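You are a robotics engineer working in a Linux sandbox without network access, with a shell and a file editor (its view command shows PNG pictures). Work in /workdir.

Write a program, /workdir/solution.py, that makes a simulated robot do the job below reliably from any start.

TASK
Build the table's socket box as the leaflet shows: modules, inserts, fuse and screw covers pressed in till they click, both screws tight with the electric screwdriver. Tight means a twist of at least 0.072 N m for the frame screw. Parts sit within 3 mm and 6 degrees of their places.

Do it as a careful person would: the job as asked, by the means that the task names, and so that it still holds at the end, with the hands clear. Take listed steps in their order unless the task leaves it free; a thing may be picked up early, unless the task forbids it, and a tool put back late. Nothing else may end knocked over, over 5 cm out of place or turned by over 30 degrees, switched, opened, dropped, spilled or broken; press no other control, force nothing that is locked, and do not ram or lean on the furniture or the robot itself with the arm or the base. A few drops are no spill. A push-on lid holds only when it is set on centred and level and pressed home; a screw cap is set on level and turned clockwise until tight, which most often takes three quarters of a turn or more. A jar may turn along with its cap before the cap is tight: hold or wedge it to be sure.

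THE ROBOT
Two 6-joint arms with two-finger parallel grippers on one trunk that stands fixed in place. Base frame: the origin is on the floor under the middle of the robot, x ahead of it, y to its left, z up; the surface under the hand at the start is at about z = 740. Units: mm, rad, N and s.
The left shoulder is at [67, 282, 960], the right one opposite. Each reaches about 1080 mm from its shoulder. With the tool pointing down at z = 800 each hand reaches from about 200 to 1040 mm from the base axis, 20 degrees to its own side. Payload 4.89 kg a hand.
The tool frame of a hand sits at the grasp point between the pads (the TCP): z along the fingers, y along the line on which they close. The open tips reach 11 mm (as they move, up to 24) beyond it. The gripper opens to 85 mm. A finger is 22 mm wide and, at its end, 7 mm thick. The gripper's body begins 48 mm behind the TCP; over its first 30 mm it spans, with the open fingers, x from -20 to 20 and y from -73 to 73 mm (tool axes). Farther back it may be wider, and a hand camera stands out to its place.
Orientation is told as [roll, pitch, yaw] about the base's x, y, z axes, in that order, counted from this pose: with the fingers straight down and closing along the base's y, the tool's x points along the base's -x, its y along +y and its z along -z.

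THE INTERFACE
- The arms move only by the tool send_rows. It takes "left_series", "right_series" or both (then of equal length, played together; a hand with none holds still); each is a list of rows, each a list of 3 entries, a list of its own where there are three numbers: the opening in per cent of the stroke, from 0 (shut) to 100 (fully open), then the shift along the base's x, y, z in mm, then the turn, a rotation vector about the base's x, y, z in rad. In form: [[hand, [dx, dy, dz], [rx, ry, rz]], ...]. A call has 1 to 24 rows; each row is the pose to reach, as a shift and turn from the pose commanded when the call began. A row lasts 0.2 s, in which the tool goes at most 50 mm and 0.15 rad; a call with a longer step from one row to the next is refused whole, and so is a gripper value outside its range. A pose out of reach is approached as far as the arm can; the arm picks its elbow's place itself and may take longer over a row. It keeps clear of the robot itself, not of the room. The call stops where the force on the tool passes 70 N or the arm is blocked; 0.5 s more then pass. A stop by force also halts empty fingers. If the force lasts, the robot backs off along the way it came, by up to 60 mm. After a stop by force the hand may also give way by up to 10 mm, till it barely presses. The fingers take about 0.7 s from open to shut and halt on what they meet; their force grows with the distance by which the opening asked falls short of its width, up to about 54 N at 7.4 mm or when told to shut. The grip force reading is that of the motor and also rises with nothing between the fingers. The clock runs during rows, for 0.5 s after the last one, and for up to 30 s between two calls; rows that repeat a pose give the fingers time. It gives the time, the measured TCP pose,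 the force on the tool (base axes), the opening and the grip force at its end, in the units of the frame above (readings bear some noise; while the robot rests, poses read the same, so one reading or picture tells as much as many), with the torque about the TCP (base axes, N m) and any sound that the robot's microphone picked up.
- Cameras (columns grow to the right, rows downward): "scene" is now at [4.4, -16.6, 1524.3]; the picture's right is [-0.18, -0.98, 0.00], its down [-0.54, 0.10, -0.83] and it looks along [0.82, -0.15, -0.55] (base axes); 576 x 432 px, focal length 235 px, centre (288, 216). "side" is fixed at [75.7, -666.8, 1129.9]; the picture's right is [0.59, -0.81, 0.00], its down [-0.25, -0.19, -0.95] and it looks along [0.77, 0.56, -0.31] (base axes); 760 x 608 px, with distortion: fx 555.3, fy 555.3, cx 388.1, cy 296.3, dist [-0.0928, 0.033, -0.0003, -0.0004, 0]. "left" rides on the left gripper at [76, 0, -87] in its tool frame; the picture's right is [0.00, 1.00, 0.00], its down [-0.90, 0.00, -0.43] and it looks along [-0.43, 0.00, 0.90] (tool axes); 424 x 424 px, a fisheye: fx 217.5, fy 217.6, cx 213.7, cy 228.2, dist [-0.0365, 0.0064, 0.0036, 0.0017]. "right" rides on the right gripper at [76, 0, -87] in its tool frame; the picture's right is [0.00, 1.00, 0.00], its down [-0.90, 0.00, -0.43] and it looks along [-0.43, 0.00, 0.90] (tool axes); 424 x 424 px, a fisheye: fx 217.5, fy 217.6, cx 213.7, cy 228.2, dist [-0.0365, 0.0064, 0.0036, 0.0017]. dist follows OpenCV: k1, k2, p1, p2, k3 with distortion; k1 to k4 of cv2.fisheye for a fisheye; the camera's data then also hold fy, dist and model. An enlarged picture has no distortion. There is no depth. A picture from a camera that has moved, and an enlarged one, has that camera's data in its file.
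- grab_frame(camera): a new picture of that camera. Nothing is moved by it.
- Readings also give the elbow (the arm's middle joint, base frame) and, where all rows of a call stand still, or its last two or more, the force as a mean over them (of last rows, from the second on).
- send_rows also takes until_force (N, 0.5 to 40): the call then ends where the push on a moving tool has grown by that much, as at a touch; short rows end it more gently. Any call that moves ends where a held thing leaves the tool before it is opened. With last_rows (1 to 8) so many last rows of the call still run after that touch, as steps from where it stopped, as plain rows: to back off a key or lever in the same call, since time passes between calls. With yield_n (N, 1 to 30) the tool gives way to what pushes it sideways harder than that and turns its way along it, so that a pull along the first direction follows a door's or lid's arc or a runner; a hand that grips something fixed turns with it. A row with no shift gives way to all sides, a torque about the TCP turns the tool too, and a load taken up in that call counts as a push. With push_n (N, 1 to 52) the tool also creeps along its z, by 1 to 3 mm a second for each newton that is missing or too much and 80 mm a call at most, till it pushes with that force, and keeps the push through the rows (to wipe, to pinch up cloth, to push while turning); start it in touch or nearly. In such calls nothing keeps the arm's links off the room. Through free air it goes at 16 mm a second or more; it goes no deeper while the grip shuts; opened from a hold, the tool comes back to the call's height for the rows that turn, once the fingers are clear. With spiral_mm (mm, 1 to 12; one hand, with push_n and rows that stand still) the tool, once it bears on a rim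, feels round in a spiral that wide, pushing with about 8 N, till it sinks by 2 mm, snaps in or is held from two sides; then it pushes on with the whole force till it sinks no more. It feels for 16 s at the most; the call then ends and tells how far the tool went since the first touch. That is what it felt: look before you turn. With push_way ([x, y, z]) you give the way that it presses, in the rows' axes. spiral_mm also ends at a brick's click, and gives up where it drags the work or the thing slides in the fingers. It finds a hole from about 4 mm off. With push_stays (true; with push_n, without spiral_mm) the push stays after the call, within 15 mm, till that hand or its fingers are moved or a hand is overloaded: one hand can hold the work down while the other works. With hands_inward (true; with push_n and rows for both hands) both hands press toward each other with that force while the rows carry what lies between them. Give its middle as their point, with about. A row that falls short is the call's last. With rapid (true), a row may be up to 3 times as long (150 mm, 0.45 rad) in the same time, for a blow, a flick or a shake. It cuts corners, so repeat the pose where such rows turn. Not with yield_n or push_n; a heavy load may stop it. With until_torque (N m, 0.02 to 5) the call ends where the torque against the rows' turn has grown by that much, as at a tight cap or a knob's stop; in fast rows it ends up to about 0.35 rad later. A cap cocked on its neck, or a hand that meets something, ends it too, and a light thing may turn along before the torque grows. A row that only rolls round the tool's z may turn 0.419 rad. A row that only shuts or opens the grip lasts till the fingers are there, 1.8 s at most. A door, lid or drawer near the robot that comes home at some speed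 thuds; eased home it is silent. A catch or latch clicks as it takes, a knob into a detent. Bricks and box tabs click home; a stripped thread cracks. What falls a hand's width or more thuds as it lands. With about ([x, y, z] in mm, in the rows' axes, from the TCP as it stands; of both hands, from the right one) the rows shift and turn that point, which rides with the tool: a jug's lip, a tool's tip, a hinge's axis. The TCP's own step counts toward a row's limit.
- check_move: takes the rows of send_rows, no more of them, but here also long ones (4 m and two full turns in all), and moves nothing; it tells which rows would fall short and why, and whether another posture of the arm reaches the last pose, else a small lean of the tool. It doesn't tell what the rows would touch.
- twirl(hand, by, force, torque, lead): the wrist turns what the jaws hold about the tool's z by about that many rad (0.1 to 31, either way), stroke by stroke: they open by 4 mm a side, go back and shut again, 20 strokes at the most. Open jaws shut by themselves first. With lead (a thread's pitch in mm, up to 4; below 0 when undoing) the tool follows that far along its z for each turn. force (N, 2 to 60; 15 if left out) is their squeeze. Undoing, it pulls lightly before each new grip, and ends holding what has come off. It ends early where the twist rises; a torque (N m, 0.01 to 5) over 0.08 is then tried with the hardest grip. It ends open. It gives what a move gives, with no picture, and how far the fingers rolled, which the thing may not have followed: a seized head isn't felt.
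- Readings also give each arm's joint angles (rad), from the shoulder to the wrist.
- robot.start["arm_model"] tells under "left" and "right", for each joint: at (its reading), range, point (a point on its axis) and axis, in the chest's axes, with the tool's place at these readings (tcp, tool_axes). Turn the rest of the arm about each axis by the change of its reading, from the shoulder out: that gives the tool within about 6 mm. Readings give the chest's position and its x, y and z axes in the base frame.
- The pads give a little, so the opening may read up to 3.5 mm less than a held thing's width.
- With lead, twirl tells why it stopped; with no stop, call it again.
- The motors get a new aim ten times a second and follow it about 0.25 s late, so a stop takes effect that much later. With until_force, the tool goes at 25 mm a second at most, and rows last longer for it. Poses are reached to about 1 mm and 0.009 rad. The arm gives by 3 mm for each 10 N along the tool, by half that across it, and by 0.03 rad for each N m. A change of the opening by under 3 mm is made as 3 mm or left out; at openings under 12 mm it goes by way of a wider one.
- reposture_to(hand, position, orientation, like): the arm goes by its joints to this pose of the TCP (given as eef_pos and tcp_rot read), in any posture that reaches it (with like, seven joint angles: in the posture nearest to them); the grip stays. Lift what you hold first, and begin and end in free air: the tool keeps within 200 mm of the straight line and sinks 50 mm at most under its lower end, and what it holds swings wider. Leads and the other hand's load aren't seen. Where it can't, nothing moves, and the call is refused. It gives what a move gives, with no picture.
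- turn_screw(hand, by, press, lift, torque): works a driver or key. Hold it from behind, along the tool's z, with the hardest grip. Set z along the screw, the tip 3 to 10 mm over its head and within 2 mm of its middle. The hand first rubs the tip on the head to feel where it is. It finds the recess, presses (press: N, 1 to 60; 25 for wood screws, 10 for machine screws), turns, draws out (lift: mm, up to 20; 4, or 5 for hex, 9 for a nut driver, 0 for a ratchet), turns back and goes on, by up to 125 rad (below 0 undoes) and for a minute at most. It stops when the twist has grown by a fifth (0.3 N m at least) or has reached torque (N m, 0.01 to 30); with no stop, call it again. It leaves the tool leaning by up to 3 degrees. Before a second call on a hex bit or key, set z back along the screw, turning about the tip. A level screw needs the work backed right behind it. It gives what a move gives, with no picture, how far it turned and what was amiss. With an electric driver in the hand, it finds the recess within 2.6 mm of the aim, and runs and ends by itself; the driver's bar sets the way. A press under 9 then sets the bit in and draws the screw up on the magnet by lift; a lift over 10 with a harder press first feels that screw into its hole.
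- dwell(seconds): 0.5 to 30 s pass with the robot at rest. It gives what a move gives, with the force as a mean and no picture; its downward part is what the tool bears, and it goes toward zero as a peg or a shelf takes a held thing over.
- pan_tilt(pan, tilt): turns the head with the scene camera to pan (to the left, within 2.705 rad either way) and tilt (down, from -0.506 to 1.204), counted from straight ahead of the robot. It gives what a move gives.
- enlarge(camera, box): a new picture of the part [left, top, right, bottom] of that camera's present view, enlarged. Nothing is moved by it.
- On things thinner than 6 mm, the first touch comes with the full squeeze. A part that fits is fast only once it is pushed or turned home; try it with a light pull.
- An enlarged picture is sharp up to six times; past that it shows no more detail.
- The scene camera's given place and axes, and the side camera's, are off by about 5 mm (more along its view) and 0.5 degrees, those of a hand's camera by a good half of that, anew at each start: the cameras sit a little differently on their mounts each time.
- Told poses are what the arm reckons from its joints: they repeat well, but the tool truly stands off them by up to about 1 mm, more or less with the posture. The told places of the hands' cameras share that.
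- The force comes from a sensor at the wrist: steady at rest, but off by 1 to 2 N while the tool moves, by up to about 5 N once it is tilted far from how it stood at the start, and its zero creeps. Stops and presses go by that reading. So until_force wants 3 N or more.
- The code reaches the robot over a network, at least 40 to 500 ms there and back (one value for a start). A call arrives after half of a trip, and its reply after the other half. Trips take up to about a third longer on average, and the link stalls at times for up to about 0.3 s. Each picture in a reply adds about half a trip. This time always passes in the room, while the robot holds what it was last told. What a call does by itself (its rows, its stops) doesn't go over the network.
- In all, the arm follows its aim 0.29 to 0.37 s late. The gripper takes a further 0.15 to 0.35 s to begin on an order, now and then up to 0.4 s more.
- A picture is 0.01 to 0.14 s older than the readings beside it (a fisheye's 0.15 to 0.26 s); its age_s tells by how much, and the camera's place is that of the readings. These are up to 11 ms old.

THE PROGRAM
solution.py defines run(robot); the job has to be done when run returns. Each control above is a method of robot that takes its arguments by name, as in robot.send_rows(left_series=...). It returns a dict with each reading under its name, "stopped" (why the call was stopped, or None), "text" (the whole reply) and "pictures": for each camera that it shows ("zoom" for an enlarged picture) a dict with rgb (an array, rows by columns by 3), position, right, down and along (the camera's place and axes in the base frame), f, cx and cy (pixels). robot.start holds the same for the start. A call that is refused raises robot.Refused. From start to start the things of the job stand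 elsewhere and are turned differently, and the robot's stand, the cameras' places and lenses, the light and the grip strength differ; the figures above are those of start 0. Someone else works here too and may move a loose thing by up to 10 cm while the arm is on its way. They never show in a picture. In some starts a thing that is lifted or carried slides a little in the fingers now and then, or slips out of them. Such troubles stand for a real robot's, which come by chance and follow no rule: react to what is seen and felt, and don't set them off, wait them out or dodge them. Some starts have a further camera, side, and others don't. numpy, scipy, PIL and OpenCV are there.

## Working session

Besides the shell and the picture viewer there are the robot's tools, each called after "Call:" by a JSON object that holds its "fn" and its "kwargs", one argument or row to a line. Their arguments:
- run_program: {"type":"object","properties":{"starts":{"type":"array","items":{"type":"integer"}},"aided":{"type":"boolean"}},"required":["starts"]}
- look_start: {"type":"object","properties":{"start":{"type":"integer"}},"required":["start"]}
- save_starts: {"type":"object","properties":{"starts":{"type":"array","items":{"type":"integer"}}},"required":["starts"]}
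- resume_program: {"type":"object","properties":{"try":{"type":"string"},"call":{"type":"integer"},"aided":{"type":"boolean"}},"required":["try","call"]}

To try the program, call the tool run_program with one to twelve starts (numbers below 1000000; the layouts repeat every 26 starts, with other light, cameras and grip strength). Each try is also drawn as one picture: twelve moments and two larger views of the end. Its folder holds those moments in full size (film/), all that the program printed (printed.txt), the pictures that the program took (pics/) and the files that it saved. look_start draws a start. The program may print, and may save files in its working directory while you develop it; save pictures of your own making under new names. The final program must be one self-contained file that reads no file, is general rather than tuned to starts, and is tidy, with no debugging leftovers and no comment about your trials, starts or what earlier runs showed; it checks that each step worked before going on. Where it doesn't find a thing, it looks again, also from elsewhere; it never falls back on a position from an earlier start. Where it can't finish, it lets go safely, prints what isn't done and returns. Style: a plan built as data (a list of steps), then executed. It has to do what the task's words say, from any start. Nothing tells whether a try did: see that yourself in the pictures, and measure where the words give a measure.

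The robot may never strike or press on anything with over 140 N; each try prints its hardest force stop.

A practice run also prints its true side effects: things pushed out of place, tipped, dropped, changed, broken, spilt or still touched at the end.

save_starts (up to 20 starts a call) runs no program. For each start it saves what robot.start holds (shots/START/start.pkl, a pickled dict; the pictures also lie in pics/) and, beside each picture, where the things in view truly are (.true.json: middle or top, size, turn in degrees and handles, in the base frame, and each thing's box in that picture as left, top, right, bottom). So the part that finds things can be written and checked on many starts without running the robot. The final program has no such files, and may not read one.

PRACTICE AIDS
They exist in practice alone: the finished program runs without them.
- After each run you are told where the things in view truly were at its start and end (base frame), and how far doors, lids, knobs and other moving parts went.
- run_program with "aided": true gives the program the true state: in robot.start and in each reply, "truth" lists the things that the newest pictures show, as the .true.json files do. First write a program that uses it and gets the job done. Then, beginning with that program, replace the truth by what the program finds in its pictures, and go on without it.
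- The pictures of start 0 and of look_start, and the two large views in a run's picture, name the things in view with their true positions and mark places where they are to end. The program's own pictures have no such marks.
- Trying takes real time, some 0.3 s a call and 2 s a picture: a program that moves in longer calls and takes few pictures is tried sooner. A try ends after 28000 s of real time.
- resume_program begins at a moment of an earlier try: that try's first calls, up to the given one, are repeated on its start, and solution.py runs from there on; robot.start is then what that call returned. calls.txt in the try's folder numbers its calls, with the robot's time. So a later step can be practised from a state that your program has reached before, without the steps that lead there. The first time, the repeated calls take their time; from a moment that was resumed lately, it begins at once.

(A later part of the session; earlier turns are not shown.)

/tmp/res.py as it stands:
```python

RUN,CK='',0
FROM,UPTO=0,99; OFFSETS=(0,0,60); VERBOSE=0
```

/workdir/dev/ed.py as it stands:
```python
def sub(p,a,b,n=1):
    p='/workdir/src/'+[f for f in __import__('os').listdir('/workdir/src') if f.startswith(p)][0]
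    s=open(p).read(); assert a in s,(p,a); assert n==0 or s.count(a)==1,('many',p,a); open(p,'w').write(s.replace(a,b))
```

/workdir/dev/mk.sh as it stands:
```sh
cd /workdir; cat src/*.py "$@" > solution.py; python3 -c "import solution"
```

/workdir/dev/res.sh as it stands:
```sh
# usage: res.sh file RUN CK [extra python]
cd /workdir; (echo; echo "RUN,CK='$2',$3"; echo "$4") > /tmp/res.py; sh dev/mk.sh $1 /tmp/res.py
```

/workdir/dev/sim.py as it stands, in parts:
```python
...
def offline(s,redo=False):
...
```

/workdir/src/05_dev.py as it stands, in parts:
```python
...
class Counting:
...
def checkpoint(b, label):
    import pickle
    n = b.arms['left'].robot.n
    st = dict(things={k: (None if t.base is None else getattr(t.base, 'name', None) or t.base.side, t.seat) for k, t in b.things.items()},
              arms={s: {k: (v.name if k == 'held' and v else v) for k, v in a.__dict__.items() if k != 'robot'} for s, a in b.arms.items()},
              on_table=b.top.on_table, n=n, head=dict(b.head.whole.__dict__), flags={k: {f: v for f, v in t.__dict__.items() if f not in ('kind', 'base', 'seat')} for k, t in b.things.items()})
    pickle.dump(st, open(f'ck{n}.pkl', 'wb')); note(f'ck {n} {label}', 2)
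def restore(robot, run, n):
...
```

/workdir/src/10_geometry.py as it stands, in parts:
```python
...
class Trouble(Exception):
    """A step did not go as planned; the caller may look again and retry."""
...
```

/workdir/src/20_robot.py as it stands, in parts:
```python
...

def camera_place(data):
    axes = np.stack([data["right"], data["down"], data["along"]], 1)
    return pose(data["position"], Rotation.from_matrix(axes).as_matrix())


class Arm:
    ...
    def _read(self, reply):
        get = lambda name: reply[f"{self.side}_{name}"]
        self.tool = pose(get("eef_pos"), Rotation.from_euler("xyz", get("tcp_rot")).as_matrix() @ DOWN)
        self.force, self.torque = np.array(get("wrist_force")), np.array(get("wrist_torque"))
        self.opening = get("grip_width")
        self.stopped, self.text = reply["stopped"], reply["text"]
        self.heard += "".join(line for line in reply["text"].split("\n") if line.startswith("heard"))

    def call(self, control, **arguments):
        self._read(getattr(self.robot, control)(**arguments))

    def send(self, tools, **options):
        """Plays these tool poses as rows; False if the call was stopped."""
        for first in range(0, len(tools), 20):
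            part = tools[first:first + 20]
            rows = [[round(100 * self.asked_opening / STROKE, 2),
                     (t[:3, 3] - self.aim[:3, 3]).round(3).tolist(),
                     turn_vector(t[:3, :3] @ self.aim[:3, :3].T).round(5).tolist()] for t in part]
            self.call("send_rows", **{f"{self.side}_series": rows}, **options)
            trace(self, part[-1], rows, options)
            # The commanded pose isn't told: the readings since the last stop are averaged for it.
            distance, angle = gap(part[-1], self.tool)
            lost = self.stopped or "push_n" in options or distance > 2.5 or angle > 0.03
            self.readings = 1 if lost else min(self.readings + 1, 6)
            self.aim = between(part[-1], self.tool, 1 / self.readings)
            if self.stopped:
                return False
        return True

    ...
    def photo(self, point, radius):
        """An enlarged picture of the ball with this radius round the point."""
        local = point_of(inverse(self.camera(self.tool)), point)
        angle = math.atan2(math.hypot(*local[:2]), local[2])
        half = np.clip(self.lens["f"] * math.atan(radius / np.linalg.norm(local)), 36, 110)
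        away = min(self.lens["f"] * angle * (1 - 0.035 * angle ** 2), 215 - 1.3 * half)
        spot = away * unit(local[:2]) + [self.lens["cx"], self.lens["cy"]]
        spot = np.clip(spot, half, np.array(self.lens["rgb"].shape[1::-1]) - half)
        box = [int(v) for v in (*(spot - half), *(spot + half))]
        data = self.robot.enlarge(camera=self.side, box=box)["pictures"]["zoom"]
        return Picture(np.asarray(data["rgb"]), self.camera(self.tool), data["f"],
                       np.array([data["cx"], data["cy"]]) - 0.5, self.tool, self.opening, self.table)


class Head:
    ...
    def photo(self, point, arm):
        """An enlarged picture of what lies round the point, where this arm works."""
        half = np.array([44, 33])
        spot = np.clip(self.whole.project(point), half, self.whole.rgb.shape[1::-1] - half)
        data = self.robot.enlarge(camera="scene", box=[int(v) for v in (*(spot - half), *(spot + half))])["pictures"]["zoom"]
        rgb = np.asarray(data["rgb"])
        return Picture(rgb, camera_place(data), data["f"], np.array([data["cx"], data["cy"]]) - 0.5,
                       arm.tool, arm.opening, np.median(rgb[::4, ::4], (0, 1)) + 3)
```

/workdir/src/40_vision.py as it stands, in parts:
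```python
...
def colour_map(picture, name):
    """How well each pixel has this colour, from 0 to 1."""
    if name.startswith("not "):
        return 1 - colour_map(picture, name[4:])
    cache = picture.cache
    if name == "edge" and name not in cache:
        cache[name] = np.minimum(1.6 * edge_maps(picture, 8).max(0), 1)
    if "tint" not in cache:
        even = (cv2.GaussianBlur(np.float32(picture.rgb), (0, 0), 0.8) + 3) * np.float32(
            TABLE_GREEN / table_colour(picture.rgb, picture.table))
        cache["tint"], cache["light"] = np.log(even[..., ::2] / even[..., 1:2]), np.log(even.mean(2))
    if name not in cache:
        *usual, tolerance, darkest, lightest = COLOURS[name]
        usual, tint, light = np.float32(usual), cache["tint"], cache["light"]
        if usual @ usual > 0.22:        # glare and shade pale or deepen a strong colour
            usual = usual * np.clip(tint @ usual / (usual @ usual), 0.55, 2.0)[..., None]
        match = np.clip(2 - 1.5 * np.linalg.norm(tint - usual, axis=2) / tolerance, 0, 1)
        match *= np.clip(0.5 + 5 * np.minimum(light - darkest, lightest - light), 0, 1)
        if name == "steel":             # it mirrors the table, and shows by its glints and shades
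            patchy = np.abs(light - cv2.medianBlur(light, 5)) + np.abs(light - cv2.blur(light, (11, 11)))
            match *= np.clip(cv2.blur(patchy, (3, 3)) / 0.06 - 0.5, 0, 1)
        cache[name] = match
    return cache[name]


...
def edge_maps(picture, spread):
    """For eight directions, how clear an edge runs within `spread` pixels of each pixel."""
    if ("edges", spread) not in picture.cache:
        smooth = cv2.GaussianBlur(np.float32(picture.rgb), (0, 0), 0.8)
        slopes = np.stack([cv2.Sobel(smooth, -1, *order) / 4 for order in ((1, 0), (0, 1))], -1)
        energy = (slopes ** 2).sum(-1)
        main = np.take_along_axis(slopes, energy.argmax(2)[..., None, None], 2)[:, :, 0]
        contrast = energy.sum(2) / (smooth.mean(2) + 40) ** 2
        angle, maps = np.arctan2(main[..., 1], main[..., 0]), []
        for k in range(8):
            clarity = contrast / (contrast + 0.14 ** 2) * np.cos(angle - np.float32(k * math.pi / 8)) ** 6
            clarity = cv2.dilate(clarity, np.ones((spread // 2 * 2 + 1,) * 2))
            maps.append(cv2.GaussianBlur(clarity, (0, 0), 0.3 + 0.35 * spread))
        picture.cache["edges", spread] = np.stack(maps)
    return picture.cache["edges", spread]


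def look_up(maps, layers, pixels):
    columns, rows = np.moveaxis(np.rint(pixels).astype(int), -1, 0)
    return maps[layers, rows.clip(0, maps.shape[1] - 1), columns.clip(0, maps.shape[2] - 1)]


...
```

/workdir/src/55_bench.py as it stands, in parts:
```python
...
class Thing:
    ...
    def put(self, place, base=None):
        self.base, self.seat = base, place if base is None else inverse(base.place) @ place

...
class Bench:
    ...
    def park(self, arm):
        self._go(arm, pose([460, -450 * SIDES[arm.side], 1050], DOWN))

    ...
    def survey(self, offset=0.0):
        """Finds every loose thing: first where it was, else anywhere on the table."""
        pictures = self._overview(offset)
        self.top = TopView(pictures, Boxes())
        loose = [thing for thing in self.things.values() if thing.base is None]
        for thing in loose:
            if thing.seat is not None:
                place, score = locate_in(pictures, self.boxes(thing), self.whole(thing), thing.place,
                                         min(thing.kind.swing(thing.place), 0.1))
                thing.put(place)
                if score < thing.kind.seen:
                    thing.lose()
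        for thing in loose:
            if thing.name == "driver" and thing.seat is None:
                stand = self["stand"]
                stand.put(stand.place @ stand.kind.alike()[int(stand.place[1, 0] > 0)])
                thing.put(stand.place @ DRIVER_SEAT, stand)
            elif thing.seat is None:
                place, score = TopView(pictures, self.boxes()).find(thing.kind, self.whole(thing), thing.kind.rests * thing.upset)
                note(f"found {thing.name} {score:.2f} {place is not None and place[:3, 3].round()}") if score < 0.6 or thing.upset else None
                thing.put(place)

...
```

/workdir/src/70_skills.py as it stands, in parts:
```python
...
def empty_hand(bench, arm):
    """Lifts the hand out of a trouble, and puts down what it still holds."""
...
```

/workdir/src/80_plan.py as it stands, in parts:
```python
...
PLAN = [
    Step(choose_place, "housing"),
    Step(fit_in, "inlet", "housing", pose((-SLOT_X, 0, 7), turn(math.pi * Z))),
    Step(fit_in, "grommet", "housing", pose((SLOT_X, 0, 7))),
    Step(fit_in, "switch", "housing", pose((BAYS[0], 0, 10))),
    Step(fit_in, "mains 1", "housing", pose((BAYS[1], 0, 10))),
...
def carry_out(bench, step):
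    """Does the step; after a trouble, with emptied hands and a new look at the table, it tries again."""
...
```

```bash
cd /workdir && cat src/70_skills.py
```

```text
# ----------------------------------------------------------------------------
# Handling: taking things, setting them down and lining them up
# ----------------------------------------------------------------------------

HOVER = 6.0     # how high a part waits over its place while the camera lines it up


def highest(boxes):
    return boxes.corners()[..., 2].max()


def take(bench, thing, move):
    """Takes the thing in the planned grasp and lifts it clear."""
    arm, grasp, shape = bench.arms[move.side], move.grasp, thing.kind.shape
    thing.put(move.source, thing.base)
    tool = thing.place @ grasp.tools
    hover = highest(bench.whole(thing).boxes.moved(thing.place)) + HOVER - balls_floor(tool, grasp_balls(grasp.widths))
    bench.spread(arm, grasp.widths + SPARE)
    bench.travel(arm, shifted(tool, hover * Z))
    middle = point_of(thing.place, shape.middle) if shape.size < 100 else point_of(tool, (0, 0, 20))
    bench.confirm(thing, [arm.photo(middle, shape.size / 2 + 8)])
    tool = thing.place @ grasp.tools
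    arm.reach(shifted(tool, hover * Z))
    floor = balls_floor(tool, hand_balls(grasp.widths + SPARE)) - TABLE
    if hover < HOVER + NIP + 0.5 and floor > 5:     # for so slight a hold, a touch of the top tells the height
        arm.grip(0)
        met = arm.touch(HOVER + 5, 0.8)
        if met is None:
            raise Trouble(f"the fingers don't meet the {thing.name}")
        error = met - tip_length(0) - highest(shape.boxes.moved(thing.place))
        note(f"  top touch {error:.2f}", 2)
        thing.put(shifted(thing.place, error * Z), thing.base)
        tool = shifted(tool, error * Z)
        arm.reach(shifted(tool, hover * Z))
        arm.grip(grasp.widths + SPARE)
    met = arm.touch(hover + (floor + 6) * (floor < 5), force=4)
    note(f"  take: touched {met and round(met + floor - tool[2, 3], 1)} floor {floor:.1f} force {arm.force.round(0)}", 2)
    if floor < 5 and met and abs(met + floor - tool[2, 3]) < 2:     # so near the table, its touch tells the height best
        thing.put(shifted(thing.place, (met + floor - tool[2, 3]) * Z))
        arm.reach(thing.place @ grasp.tools)
    elif met or floor < 5:
        raise Trouble(f"the fingers did not get down to the {thing.name}")
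    width = arm.grip(0)
    note(f"  take: width {width:.1f} force {arm.force.round(0)} seat {(inverse(arm.tool) @ thing.place - inverse(grasp.tools))[:3, 3].round(1)}", 2)
    if abs(width - grasp.widths) > min(2.5, grasp.widths / 2):
        arm.grip(grasp.widths + SPARE)
        raise Trouble(f"the fingers missed the {thing.name}")
    lift = 10 + (thing.kind.sink if thing.base else 0)
    thing.base, thing.seat, arm.held = arm, inverse(grasp.tools), thing
    arm.rise(lift, 5)


def see_held(bench, arm, pictures):
    """Finds how the held thing sits between the fingers, in which it may have slid."""
    thing = arm.held
    shape, views, before = bench.whole(thing), [View(picture, bench.boxes(thing)) for picture in pictures], thing.place
    place, support = locate_held(shape, before, views)
    note(f"  #{shot(f'held {thing.name} {support:.2f}', views[-1], shape, before, place)} held {support:.2f} {((place - before)[:3, 3] @ arm.tool[:3, :3]).round(1)} {np.degrees(turn_vector(place[:3, :3] @ before[:3, :3].T) @ arm.tool[:3, 1]):.1f} {true_of(arm, thing, place)}", 1 + (support > thing.kind.seen + 0.1 and gap(place, before)[0] < 1.5))
    if support < thing.kind.seen - 0.15:
        raise Trouble(f"the {thing.name} does not show between the fingers")
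    thing.put(place, arm)


def let_go(bench, arm, base=None):
    thing, balls = arm.held, grasp_balls(round(arm.opening))
    thing.put(thing.place, base)
    arm.held = None
    arm.grip(arm.opening + SPARE)
    arm.rise(highest(bench.whole(thing).boxes.moved(thing.place)) + 2 * HOVER - balls_floor(arm.tool, balls))


def set_down(bench, arm, target):
    """Stands the held thing on the table."""
    thing, over, shape = arm.held, shifted(target, 10 * Z), arm.held.kind.shape
    bench.travel(arm, over @ inverse(thing.seat))
    with suppress(Trouble):
        see_held(bench, arm, [arm.photo(point_of(thing.place, shape.middle), shape.size / 2 + 10)])
    arm.reach(over @ inverse(thing.seat), 5)
    touched = arm.feel(20, 1.2)
    note(f"  set down {touched} {thing.place[2, 3] - target[2, 3]:.1f}", 2)
    if not touched:
        raise Trouble(f"the {thing.name} did not come down on the table")
    let_go(bench, arm)
    thing.put(thing.kind.rested(thing.place))


def shove(bench, thing):
    """Pushes a thing that lies too near others to be gripped out into the open, with the shut fingers."""
    boxes, balls, body = bench.boxes(thing), hand_balls(0), thing.kind.shape.boxes.moved(thing.place).points(8)
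    middle, best = body.mean(0), (np.inf, None)
    for way in heading(np.radians(np.arange(0, 360, 15))):
        path = np.arange(0, 200, 10)[:, None] * way
        passing = boxes.distance(body + path[:, None]).min(1)
        path = path[np.minimum.accumulate(passing) > min(passing[0], 3) - 1.5]
        room = np.minimum(boxes.distance(middle + path + 20 * Z), bench.top.inland(middle + path))
        steps = np.argmax(room - 0.15 * path @ way)
        axes = leanings()[np.abs(np.sin(2 * np.arccos((leanings()[:, :, 1] @ way).clip(-1, 1)))) < 0.1]
        hands = balls[:, :3] @ axes.swapaxes(1, 2)
        floors = (hands[..., 2] - balls[:, 3]).min(1)
        low = hands[..., 2] - balls[:, 3] - floors[:, None] < body[:, 2].max() - TABLE
        back = np.where(low, hands @ way + balls[:, 3], -99).max(1) + ((middle - body) @ way).max() + 3
        aside = np.cross(way, Z)
        tools = pose(middle * (1, 1, 0) + (TABLE + 1.5 - floors)[:, None] * Z - back[:, None] * way
                     - (tip_length(0) * axes[:, :, 2] @ aside)[:, None] * aside, axes)
        for side in SIDES if steps else ():
            costs = pose_costs(side, shifted(tools, path[:steps + 1, None]), balls, boxes).max(0)
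            costs += (0.15 * path[steps] @ way - room[steps]) / 20
            best = min(best, (costs.min(), (side, tools[costs.argmin()], path[steps])), key=lambda pair: pair[0])
    if best[1] is None:
        raise Trouble(f"no hand gets at the {thing.name}")
    side, tool, shift = best[1]
    note(f"shove {thing.name} {side} {shift.round(0)} cost {best[0]:.2f}")
    arm, hover = bench.arms[side], body[:, 2].max() - TABLE + HOVER
    bench.spread(arm, 0)
    bench.travel(arm, shifted(tool, hover * Z))
    if arm.touch(hover + 8, force=4) is None or arm.tool[2, 3] > tool[2, 3] + 1:
        raise Trouble(f"the fingers did not get down beside the {thing.name}")
    arm.rise(1)
    arm.line(shifted(arm.aim, shift + 3 * unit(shift)), 5, until_force=10)
    thing.put(shifted(thing.place, (arm.tool - tool)[:3, 3] * (1, 1, 0) - 3 * unit(shift)))
    arm.reach(shifted(arm.aim, -3 * unit(shift)))
    arm.rise(hover + HOVER)


def fetch(bench, thing, goal, last=None):
    """Gets the thing into a hand that can bring it to the goal; gives that arm and the goal for it."""
    if isinstance(thing.base, Arm):
        return thing.base, goal
    for _ in range(5):
        if thing.base is None:
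            bench.inspect(thing)
        move = plan_move(bench, thing, goal, last) or plan_move(bench, thing, goal, last, 6)
        if move is None:
            shove(bench, thing)
            continue
        note(f"{thing.name}: {describe(move)}")
        arm = bench.arms[move.side]
        take(bench, thing, move)
        if move.arrives:
            return arm, move.target
        set_down(bench, arm, move.target)
    raise Trouble(f"the {thing.name} can't be brought to its place")


def bring_near(bench, thing, limit):
    """If an arm has to stretch farther than the limit for some part of the thing, it is set down nearer."""
    def farthest(places):
        points = np.abs(apply(places, thing.kind.shape.boxes.points(40))[..., :2])
        return np.linalg.norm(points - np.abs(ARM_BASE[:2]), axis=-1).max(-1)

    bench.inspect(thing)
    if farthest(thing.place) < limit:
        return
    places, room = free_places(bench, thing, [UPRIGHT], np.arange(-2, 3) * 0.1)
    costs = (np.maximum(farthest(places) - (limit - 70), 0) + 2 * np.maximum(35 - room, 0)
             + 0.1 * np.linalg.norm((places - thing.place)[..., :3, 3], axis=-1) + np.where(room < 10, np.inf, 0))
    goal = places[np.unravel_index(costs.argmin(), costs.shape)]
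    note(f"bring near {thing.name} {farthest(thing.place):.0f} > {farthest(goal):.0f} at {goal[:2, 3]} cost {costs.min():.0f}")
    if np.isfinite(costs.min()) and farthest(goal) < farthest(thing.place):
        set_down(bench, *fetch(bench, thing, goal))
        bench.inspect(thing)


def choose_place(bench, housing):
    bring_near(bench, housing, 965)


def line_up(bench, arm, base, seat):
    """Holds the thing at this seat on the base, by what the hand's camera shows of both."""
    thing, root, shape = arm.held, base.root, arm.held.kind.shape
    bench.travel(arm, base.place @ seat @ inverse(thing.seat))
    for _ in range(4):
        foot = thing.place[:3, 3] - thing.kind.height(UPRIGHT) * Z
        pictures = [arm.photo(foot, min(shape.size / 2, 40) + 22)]
        if shape.size > 100:
            pictures.append(arm.photo(point_of(thing.place, shape.middle), 70))
        see_held(bench, arm, pictures)
        bench.confirm(root, pictures, 4.0)
        if base is not root:
            sights = [(View(pictures[0], bench.boxes(base)), bench.whole(base))]
            place, support = fit(sights, base.place, firmness(Z, 0.3, 0.5 / base.kind.shape.size, 0.05, 0.001), (5, 3, 2))
            note(f"  base {support:.2f} {(place - base.place)[:3, 3].round(1)}", 2)
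            base.put(place, base.base)
        distance, angle = gap(base.place @ seat, thing.place)
        note(f"  line up {(base.place @ seat - thing.place)[:3, 3].round(2)} {angle:.3f}", 2)
        arm.reach(base.place @ seat @ inverse(thing.seat))
        if distance < 1.5 and angle < 0.02:
            return


def aim_bit(bench, arm, base, seat):
    """Holds the driver at this seat on the base. Its body hides the bit from the hand's camera,
    so a touch beside the place tells the bit's height, and the head's camera the rest."""
    driver, root, ground, target = arm.held, base.root, base.base or base, base.place @ seat
    aside = math.copysign(13, (inverse(ground.place) @ target)[0, 3]) * ground.place[:3, 0]
    bench.travel(arm, shifted(target, aside + HOVER * Z) @ inverse(driver.seat))
    if arm.touch(35) is None:
        raise Trouble(f"the bit does not meet the {ground.name}")
    error = highest(ground.kind.shape.boxes.moved(ground.place)) - driver.place[2, 3]
    note(f"  bit height {error:.1f}")
    driver.put(shifted(driver.place, error * Z), arm)
    arm.reach(shifted(target, aside) @ inverse(driver.seat))
    arm.reach(target @ inverse(driver.seat))
    picture = bench.head.photo(target[:3, 3] + 20 * Z, arm)
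    view = View(picture, bench.boxes(root))
    place, score = locate(bench.whole(root), root.place, [view], 24, 0.02, lift=0.1)
    note(f"  #{shot(f'head {root.name} {score:.2f}', view, bench.whole(root), root.place, place)} head {root.name} {score:.2f} {(place - root.place)[:3, 3].round(1)}", 1 + (score > 0.6))
    picture.place = shifted(picture.place, (target - place @ inverse(root.place) @ target)[:3, 3])
    place, support = locate(driver.kind.shape, driver.place, [View(picture)], 10, 0, lift=0.1)
    note(f"  #{shot(f'head driver {support:.2f}', View(picture), driver.kind.shape, driver.place, place)} head driver {support:.2f} {(place - driver.place)[:3, 3].round(1)} {(1000 * turn_vector(place[:3, :3] @ driver.place[:3, :3].T)).round(0)}", 1)
    if min(score, support) < 0.4:
        raise Trouble(f"the driver and the {root.name} don't show together")
    driver.put(shifted(driver.place, (place - driver.place)[:3, 3]), arm)
    arm.reach(target @ inverse(driver.seat))


# ----------------------------------------------------------------------------
# Assembling: putting parts in, pressing them home and driving the screws
# ----------------------------------------------------------------------------

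def put_in(bench, thing, base, seat):
    """Puts the thing into its place on the base, as far as it goes lightly."""
    kind = thing.kind
    if thing.base is base:
        return
    goal = shifted(base.place @ seat, (kind.sink - kind.guided) * Z)
    arm, target = fetch(bench, thing, goal)
    seat = seat @ inverse(goal) @ target
    (aim_bit if thing.name == "driver" else line_up)(bench, arm, base, shifted(seat, (kind.sink + HOVER) * Z))

    def sunk():
        return kind.sink - (inverse(base.place @ seat) @ thing.place)[2, 3]

    depths = np.arange(1, kind.sink - sunk() + 2, 0.5)
    room = clearance(arm.side, shifted(arm.tool, -depths[:, None] * Z), grasp_balls(round(arm.opening)), bench.boxes(thing))
    deepest = sunk() + depths[np.argmax(np.append(room, 0) < 1) - 1]
    arm.heard = ""
    touched = arm.feel(deepest - sunk())
    note(f"  in: touched {touched} sunk {sunk():.1f} of {deepest:.1f} force {arm.force.round(0)} {arm.heard}")
    stalls = 0
    while sunk() < max(0.6 * kind.guided - 1.5, kind.guided - 7):
        if stalls == 2:
            raise Trouble(f"the {thing.name} does not go in")
        before = arm.tool
        arm.push(8, **({"spiral_mm": 3} if stalls else {}))
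        stalls += before[2, 3] - arm.tool[2, 3] < 1
        note(f"  push {stalls}: sunk {sunk():.1f} moved {(arm.tool - before)[:3, 3].round(1)} {(arm.stopped or '')[30:60]} {arm.heard}")
    thing.clicked = "snap" in arm.heard
    standing = shifted(seat, (kind.sink - sunk()) * Z)
    base.root.put(shifted(base.root.place, (thing.place - base.place @ standing)[:3, 3] * (1, 1, 0)))
    let_go(bench, arm, base)
    thing.seat = standing if kind.tops else seat


def finger_on(bench, thing, point):
    """An arm and its pose for pressing with the finger tips on this point of the thing."""
    balls, axes = hand_balls(thing.kind.pressing), thing.place[:3, :3] @ leanings()
    tips = balls[:28, :3] @ axes.swapaxes(1, 2)
    low = tips[..., 2] < tips[..., 2].min(1, keepdims=True) + 0.5
    touch = (tips * low[..., None]).sum(1) / low.sum(1)[:, None] - 1.5 * Z
    tools = pose(point_of(thing.place, point) - touch, axes)
    square = np.abs(leanings()[:, :2, 1]).max(1) > 0.99
    costs = {arm: pose_costs(side, shifted(tools, 2.5 * Z), balls, bench.boxes(), 2) + np.where(square, 0, np.inf)
             + 0.1 * (arm.aim[0, 3] < 500) + 0.05 * np.abs(Posture(side, tools).roll - Posture(side, arm.aim).roll)
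             for side, arm in bench.arms.items()}
    arm = min(costs, key=lambda arm: costs[arm].min())
    if not np.isfinite(costs[arm].min()):
        raise Trouble(f"no finger gets to the {thing.name}")
    return arm, tools[costs[arm].argmin()]


def press(bench, thing, seat):
    """Presses the thing home with the finger tips, ever harder, till it clicks or is down."""
    kind, standing = thing.kind, thing.seat[2, 3] - seat[2, 3]
    home = shifted(thing.seat, -standing * Z)
    for point in kind.tops:
        thing.seat = home
        arm, tool = finger_on(bench, thing, point)
        thing.seat = shifted(home, standing * Z)
        over = highest(kind.shape.boxes.moved(thing.place)) + HOVER - point_of(thing.base.place @ home, point)[2]
        bench.spread(arm, kind.pressing)
        bench.travel(arm, shifted(tool, over * Z))
        arm.heard = ""
        touched = arm.feel(over + 6)
        height = first = arm.tool[2, 3] - tool[2, 3]
        for force in (20, 30, 40, 52) if touched else ():
            arm.push(force)
            height = arm.tool[2, 3] - tool[2, 3]
            thing.clicked |= "snap" in arm.heard
            if height < 1.5 and (thing.clicked or not kind.clicks):
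                break
        note(f"  press {arm.side} lean {np.degrees(np.arccos(-tool[2, 2])):.0f}: first {first:.1f}, at {touched and force} N {height:.1f} {arm.force.round(0)} {arm.heard}")
        arm.reach(shifted(tool, over * Z))
        if not touched:
            thing.lose()
            raise Trouble(f"the {thing.name} is not in its place")
        if height > 2.2 or kind.clicks and not thing.clicked:
            raise Trouble(f"the {thing.name} does not go home")
    thing.seat = home


def fit_in(bench, thing, base, seat):
    put_in(bench, thing, base, seat)
    press(bench, thing, seat)


def find_left_pocket(bench, carrier):
    """Tells the carrier's pockets apart, which look alike: an insert comes to rest higher in its own, on the catch."""
    insert, seats = bench[LEFT_INSERTS[carrier.name]], [pose((x, 0, 12)) for x in (-POCKET_X, POCKET_X)]
    carrier.keyed = False
    bring_near(bench, carrier, 905)
    goal = shifted(carrier.place @ seats[0], 5 * Z)
    arm, target = fetch(bench, insert, goal, nips_of(insert.kind))
    heights = []
    for seat in seats:
        line_up(bench, arm, carrier, shifted(seat @ inverse(goal) @ target, (insert.kind.sink + HOVER) * Z))
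        over = arm.aim
        heights.append(None if arm.touch(insert.kind.sink + HOVER - 5) else arm.touch(8, 0.6))
        if heights[-1] is None:
            raise Trouble(f"the {insert.name} does not go into the {carrier.name}")
        note(f"  pocket {heights[-1]:.2f} {insert.place[2, 3] - (carrier.place @ seat)[2, 3]:.2f} {arm.heard}")
        arm.reach(over)
    set_down(bench, arm, nearest_stop(bench, arm))
    if not 0.6 < abs(heights[0] - heights[1]) < 2.2:
        raise Trouble(f"the pockets of the {carrier.name} can't be told apart")
    carrier.put(carrier.place @ carrier.alike()[np.argmax(heights)])
    carrier.keyed = True


def fit_carrier(bench, carrier, base, seat):
    if carrier.base is not base:
        find_left_pocket(bench, carrier)
    fit_in(bench, carrier, base, seat)


# Where the bit feels for a screw's recess; the head's camera tells least about the way ahead.
SEARCH = [(x, y, 0) for y in (0, 1.5, -1.5) for x in (0, -2, 2, -4, 4, -6, 6)[:5 if y else 7]]


def driver_over(screw):
    """The driver's poses over the screw's head, at every heading."""
    return pose(point_of(screw.place, (0, 0, 9.5 + HOVER))) @ screw.kind.alike()


def take_driver(bench, driver):
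    """Takes the driver from its stand, in a grasp with which the arm gets to both screws."""
    grasps, boxes = grasps_of(driver.kind), bench.boxes(driver)
    stages = [driver.place[None], shifted(driver.place, driver.kind.sink * Z)[None]]
    stages += [driver_over(bench[name]) for name in ("screw 1", "screw 2")]
    costs = {side: grasps.costs * 4 + sum(grasp_costs(side, places, grasps, boxes).min(0) for places in stages)
             for side in SIDES}
    side = min(costs, key=lambda side: costs[side].min())
    if not np.isfinite(costs[side].min()):
        raise Trouble("no arm gets both to the driver and to the screws")
    move = Move(side, grasps[costs[side].argmin()], driver.place, driver.place, True, costs[side].min())
    note(f"driver: {describe(move)}")
    take(bench, driver, move)


def draw_out(arm, free_force, free_torque):
    """Lifts the bit out of a screw. The twist that is left clamps it there, so the hand yields to that while it pulls lightly."""
    lowest = arm.tool[2, 3]
    for k in range(30):
        pull, twist = (free_force - arm.force)[2], (arm.torque - free_torque)[2]
        note(f"    draw {arm.tool[2, 3] - lowest:.1f} pull {pull:.1f} twist {twist:.2f}", 2)
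        if arm.tool[2, 3] > lowest + RECESS and pull < 2.5:
            return
        lift, spin = np.clip(0.45 * (4.5 + k / 10 - pull), -1, 5), np.clip(0.025 * twist, -0.008, 0.008)
        arm.line(twisted(arm.aim, np.concatenate([lift * Z, spin * Z]), arm.aim[:3, 3]))
    raise Trouble("the bit sticks in the screw")


def tighten(bench, screw, base, seat):
    """Presses the driver's bit into the screw. That starts the motor, and its clutch clicks once the screw is tight."""
    driver = bench["driver"]
    if not isinstance(driver.base, Arm):
        take_driver(bench, driver)
    arm, places = driver.base, driver_over(screw)
    tools = places @ inverse(driver.seat)
    costs = (pose_costs(arm.side, tools, grasp_balls(round(arm.opening)), bench.boxes(driver))
             + 0.1 * np.abs(Posture(arm.side, tools).roll - Posture(arm.side, arm.aim).roll))
    hover = inverse(screw.place) @ places[costs.argmin()]
    aim_bit(bench, arm, screw, hover)
    aimed, head = arm.aim, point_of(screw.place, (0, 0, 9.5))[2]
    for nudge in SEARCH:
        arm.reach(shifted(aimed, nudge))
        arm.heard, free = "", (arm.force, arm.torque)
        at = (driver.place - screw.place)[:2, 3]
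        arm.touch(HOVER + 13, 0.8)
        depth = head - driver.place[2, 3]
        for k in range(5 if 1 < depth < 7.3 else 0):
            arm.push(12, rows=8)
            if "click" in arm.heard:
                break
        height = driver.place[2, 3] - point_of(base.place @ seat, (0, 0, 9.5 - RECESS))[2]
        note(f"  tighten nudge {nudge} at {at.round(1)} depth {depth:.1f} height {height:.1f} {arm.heard} {arm.force}")
        draw_out(arm, *free)
        arm.reach(shifted(aimed, nudge))
        if "click" in arm.heard and abs(height) < 2.5:
            screw.seat = shifted(screw.seat, (seat - screw.seat)[2, 3] * Z)
            return
    raise Trouble(f"the {screw.name} does not tighten")


def empty_hand(bench, arm):
    """Lifts the hand out of a trouble, and puts down what it still holds."""
    thing = arm.held
    if thing and arm.grip(0) < min(hold.width for hold in thing.kind.holds) / 2:
        arm.held = None
        thing.lose()
    with suppress(Trouble):
        arm.rise(30 if arm.tool[2, 3] < TABLE + 150 else 0)
    if arm.held is bench["driver"]:
        put_in(bench, arm.held, bench["stand"], DRIVER_SEAT)
    elif arm.held:
        set_down(bench, arm, nearest_stop(bench, arm))
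```

```bash
cd /workdir && cat dev/ed.py && cat >> src/80_plan.py <<'EOF'


def run(robot):
    bench, steps = Bench(robot), list(PLAN)
    while steps and carry_out(bench, steps[0]):
        steps.pop(0)
    for arm in bench.arms.values():
        with suppress(Trouble):
            empty_hand(bench, arm)
        with suppress(Trouble):
            bench.park(arm)
    print("Not done: " + "; ".join(map(str, steps)) if steps else "The socket box is built.")
EOF
python3 - <<'EOF'
exec(open('/workdir/dev/ed.py').read())
sub('20', '''        self._read(getattr(self.robot, control)(**arguments))
''', '''        self._read(ask(self.robot, control, **arguments))
''')
sub('20', '''def camera_place(data):''', '''def ask(robot, control, **arguments):
    try:
        return getattr(robot, control)(**arguments)
    except robot.Refused as refusal:
        raise Trouble(f"{control} was refused ({refusal})") from None


def camera_place(data):''')
sub('20', '''self.robot.enlarge(camera=self.side, box=box)["pictures"]["zoom"]''', '''ask(self.robot, "enlarge", camera=self.side, box=box)["pictures"]["zoom"]''')
sub('20', '''        data = self.robot.enlarge(camera="scene", box=[int(v) for v in (*(spot - half), *(spot + half))])["pictures"]["zoom"]
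''', '''        box = [int(v) for v in (*(spot - half), *(spot + half))]
        data = ask(self.robot, "enlarge", camera="scene", box=box)["pictures"]["zoom"]
''')
sub('20', '''    def call(self, control, **arguments):
        self._read(ask(self.robot, control, **arguments))

''', '')
sub('20', '''            self.call("send_rows", **{f"{self.side}_series": rows}, **options)''', '''            self._read(ask(self.robot, "send_rows", **{f"{self.side}_series": rows}, **options))''')
EOF
grep -n "\.call(" src/*.py; cat > dev/r2.py <<'EOF'
VERBOSE=1
def run(robot):
    b=restore(robot,RUN,CK) if RUN else Bench(Counting(robot))
    if 'FIX' in globals(): exec(FIX)
    for k,st in list(enumerate(PLAN))[FROM:UPTO]:
        if b.top is not None: checkpoint(b,f'{k} {st}')
        if not carry_out(b,st): print('FAILED at',k,st); break
    else: print('ALL DONE')
    for arm in b.arms.values():
        with suppress(Trouble): empty_hand(b, arm)
        with suppress(Trouble): b.park(arm)
    checkpoint(b,'end')
EOF
sh dev/res.sh dev/r2.py '' 0 "FROM,UPTO=0,22; OFFSETS=(0,0,60,-60); VERBOSE=0" && echo built; df -h /workdir | tail -1; du -sh runs; free -g
```

```text
def sub(p,a,b,n=1):
    p='/workdir/src/'+[f for f in __import__('os').listdir('/workdir/src') if f.startswith(p)][0]
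    s=open(p).read(); assert a in s,(p,a); assert n==0 or s.count(a)==1,('many',p,a); open(p,'w').write(s.replace(a,b))
built
/dev/vda        252G  3.3G   78G   4% /
1.7G	runs
               total        used        free      shared  buff/cache   available
Mem:               3           0           3           0           0           3
Swap:              0           0           0
```

```bash
cd /workdir && cat dev/sim.py | head -40; cat dev/t9.py; sed -n 1,60p dev/lib.py
```

```text
exec(open('/workdir/dev/lib.py').read())
class FakeArm:
    def __init__(s,side): s.side=side; s.held=None
def offline(s,redo=False):
    b=Bench.__new__(Bench); b.things={n:Thing(n) for n in THINGS}; S=survey_of(s); b._overview=lambda o:S
    f=f'/workdir/dev/bench{s}.pkl'
    if redo or not os.path.exists(f):
        b.survey(); pickle.dump({n:t.place for n,t in b.things.items()},open(f,'wb'))
    b.top=TopView(S,Boxes())
    for n,P in pickle.load(open(f,'rb')).items(): b[n].put(P,b['stand'] if n=='driver' else None)
    T=[true_pose(t) for t in truths(s)]
    for n,Q in T:
        if n in('housing','fuse') or 'insert' in n:
            if (b[n].place[:3,:3]@Q[:3,:3].T)[0,0]<0: b[n].put(b[n].place@pose(axes=turn(math.pi*Z) if n=="housing" else END_FOR_END))
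    return b
if __name__=='__main__':
  for s in map(int,sys.argv[1:]):
    b=offline(s); out=[]; t0=time.time()
    for n,base,seat in [(st.thing,st.base,st.seat) for st in PLAN if st.base]:
        t=b[n]; k=t.kind; goal=shifted(b[base].place@seat,(k.sink-k.guided)*Z); txt=[]
        try:
            for i in range(4):
                m=plan_move(b,t,goal); txt.append(describe(m).split(' via')[0]); t.put(m.target)
                if m.arrives: break
        except Trouble as e: txt.append('NONE')
        t.base,t.seat=b[base],seat; out.append(n[:4]+': '+', '.join(txt))
    print(s,round(time.time()-t0),' | '.join(out),flush=True)
__name__='x'
exec(open('/workdir/dev/sim.py').read())
for s in [int(a) for a in sys.argv[1:]]:
    t0=time.time(); b=offline(s,True); T=[true_pose(t) for t in truths(s)]; out=[]
    for n,t in b.things.items():
        if t.seat is None: out.append(n+' NONE'); continue
        e=[np.linalg.norm((t.place-Q)[:2,3]) for m,Q in T if m==n.rstrip(' 12')]
        if e and min(e)>2.5 and (n[:3] not in('scr','cov') or min(e)<20): out.append(f'{n} {min(e):.0f}')
    print(s,round(time.time()-t0),out,flush=True)
import glob,pickle,sys,json,os,time
exec('\n'.join(open(f).read() for f in sorted(glob.glob('/workdir/src/*.py'))))
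np.set_printoptions(suppress=True,precision=2,linewidth=170)
def pic(d): return Picture(d['rgb'],d['place'],d['f'],d['centre'],d['tool'],d['opening'])
def load(folder):
    d=pickle.load(open(folder+'/data.pkl','rb'))
    return [pic(p) for p in d['survey']],{s:[pic(p) for p in v] for s,v in d['fingers'].items()}
def sheet(ims,cols,out='/workdir/pics/m.png',size=None,rot=False,labels=None):
    ims=[np.ascontiguousarray(i[::-1,::-1] if rot else i) for i in ims]
    if size: ims=[cv2.resize(i,(size,int(size*i.shape[0]/i.shape[1])),interpolation=cv2.INTER_AREA if size<i.shape[1] else cv2.INTER_CUBIC) for i in ims]
    H=max(i.shape[0] for i in ims);W=max(i.shape[1] for i in ims)
    M=np.zeros(((len(ims)+cols-1)//cols*H,cols*W,3),np.uint8)
    for k,im in enumerate(ims):
        if labels: im=im.copy(); cv2.putText(im,str(labels[k]),(3,12),0,0.4,(255,255,0),1)
        M[k//cols*H:k//cols*H+im.shape[0],k%cols*W:k%cols*W+im.shape[1]]=im
    cv2.imwrite(out,M[:,:,::-1])
def truths(s):
    T={}
    for f in glob.glob(f'/workdir/shots/{s}/pics/*.true.json'):
        for t in json.load(open(f))['things']: T[(t['name'],tuple(t['centre']))]=t
    return list(T.values())
def draw(view,shape,place,im=None,k=2,col=(255,255,0),gamma=1):
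    if im is None: im=cv2.resize((255*(view.picture.rgb/255.)**gamma).astype('u1'),None,fx=k,fy=k,interpolation=cv2.INTER_CUBIC)
    pts,ac,w=view.outline(shape,place)
    for p,ww in zip(view.picture.project(pts),w):
        cv2.circle(im,tuple(np.round(((p+.5)*k-.5)*8).astype(int)),6,col if ww>0.5 else (0,255,255),-1,cv2.LINE_AA,3)
    return im
NAMES={'socket':'housing','power':'inlet','cable':'grommet','trim':'frame','switch':'switch','mains':'mains','charger':'charger','grey':'grey carrier','beige':'beige carrier','blue':'blue insert','yellow':'yellow insert','purple':'purple insert','green':'green insert','fuse':'fuse','frame':'screw','screw':'cover'}
def true_pose(t):
    name=NAMES[t['name'].split()[0]]; k=KINDS[name]; yaw=math.radians(t['yaw'])+(math.pi if t['tilt']>45 else 0)
    R=turn(yaw*Z)@k.rests[0]
    return name,pose([*t['centre'][:2],TABLE+k.height(k.rests[0])],R)
def fix_of(p):
    q=Picture(p.rgb,inverse(p.tool)@p.place,p.f,p.centre,pose(),p.opening)
    v=View(q); v.blockers=Boxes(); S=[(v,finger_shape())]
    g=search(S,[pose()],grid([X,Y,Z],9,0.9),0.9)
    g,sup=fit(S,g,firmness(Z,3,0.004,3,0.004),expected=pose())
    return inverse(q.place)@inverse(g)@q.place,sup
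def survey_of(s):
    f=f'/workdir/dev/survey{s}.pkl'
    if not os.path.exists(f):
        S,F=load(f'/workdir/runs/013_start{s}')
        for i,side in enumerate(SIDES):
            fix,sup=fix_of(F[side][0]); print(s,side,fix[:3,3],round(sup,2))
            for p in S[6*i:6*i+6]: p.place=p.place@fix
        pickle.dump([dict(rgb=p.rgb,place=p.place,f=p.f,centre=p.centre,tool=p.tool,opening=p.opening) for p in S],open(f,'wb'))
    S=[pic(d) for d in pickle.load(open(f,'rb'))]
    for i in (0,6):
        w=np.median(np.vstack([p.rgb[120:300:4,120:300:4].reshape(-1,3) for p in S[i:i+6]]),0)+3
        for p in S[i:i+6]: p.table=w
    return S
def closeups(folder):
    places,out=pickle.load(open(folder+'/data.pkl','rb'))
    return places,[(n,side,Picture(**d)) for n,side,d in out]
def kind_of(n): return KINDS[n.rstrip(' 12')]
def others_of(places,*names): return sum((kind_of(n).shape.boxes.moved(P) for n,P in places.items() if n not in names and P is not None),Boxes())
def replay(run,n):
    d=pickle.load(open(glob.glob(f'/workdir/runs/{run}*')[-1]+f'/d{n:03d}.pkl','rb'))
    v=View(Picture(**d['picture'])); v.blockers=Boxes(*d['blockers']); s=Shape(1); s.edges,s.spots,s.colours,s.boxes=d['edges'].astype(float),d['spots'].astype(float),d['colours'],Boxes(*d['boxes'])
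    return v,s,d['guess'],d['place'],d['label']
```

```bash
cd /workdir && cat > /tmp/mem.py <<'EOF'
__name__='x'
exec(open('/workdir/dev/sim.py').read())
import resource
print(resource.getrusage(0).ru_maxrss/1e3)
t0=time.time(); b=offline(1,True); print(time.time()-t0, resource.getrusage(0).ru_maxrss/1e3, b.top.pictures[0].rgb.shape)
print([(k, getattr(v,'dtype',None)) for k,v in b.top.pictures[2].cache.items()])
EOF
python3 /tmp/mem.py
```

```text
92.756
29.557598114013672 485.252 (424, 424, 3)
[('tint', dtype('float32')), ('light', dtype('float32')), ('table', dtype('float32')), (np.str_('white'), dtype('float32')), (np.str_('wood'), dtype('float32')), (np.str_('aluminium'), dtype('float32')), (('edges', 2), dtype('float32')), ('smooth', dtype('float32')), (np.str_('black'), dtype('float32')), (('edges', 4), dtype('float32')), (np.str_('teal'), dtype('float32')), (np.str_('grey'), dtype('float32')), (np.str_('beige'), dtype('float32')), (('edges', 1), dtype('float32')), (np.str_('red'), dtype('float32')), (np.str_('orange'), dtype('float32')), (np.str_('blue'), dtype('float32')), (np.str_('yellow'), dtype('float32')), (np.str_('purple'), dtype('float32')), (np.str_('green'), dtype('float32')), (np.str_('steel'), dtype('float32'))]
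```

```bash
cd /workdir && python3 - <<'EOF'
exec(open('/workdir/dev/ed.py').read())
sub('40', '''        picture.cache["edges", spread] = np.stack(maps)''', '''        picture.cache["edges", spread] = np.float16(maps)''')
sub('40', '''columns.clip(0, maps.shape[2] - 1)]''', '''columns.clip(0, maps.shape[2] - 1)].astype(np.float32)''')
sub('40', '''        cache[name] = match
''', '''        cache[name] = np.float16(match)
''')
sub('55', '''                thing.put(place)

    def viewpoint''', '''                thing.put(place)
        for picture in pictures:
            picture.cache.clear()

    def viewpoint''')
EOF
python3 /tmp/mem.py; python3 dev/t9.py 2 5; sh dev/res.sh dev/r2.py '' 0 "FROM,UPTO=0,22; OFFSETS=(0,0,60,-60); VERBOSE=0" && echo built
```

```text
92.848
31.326560497283936 356.664 (424, 424, 3)
[('tint', dtype('float32')), ('light', dtype('float32')), ('table', dtype('float16'))]
builtTraceback (most recent call last):
  File "/workdir/dev/t9.py", line 4, in <module>
    t0=time.time(); b=offline(s,True); T=[true_pose(t) for t in truths(s)]; out=[]
                      ~~~~~~~^^^^^^^^
  File "<string>", line 5, in offline
  File "<string>", line 42, in survey_of
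  File "<string>", line 6, in load
FileNotFoundError: [Errno 2] No such file or directory: '/workdir/runs/013_start2/data.pkl'
```

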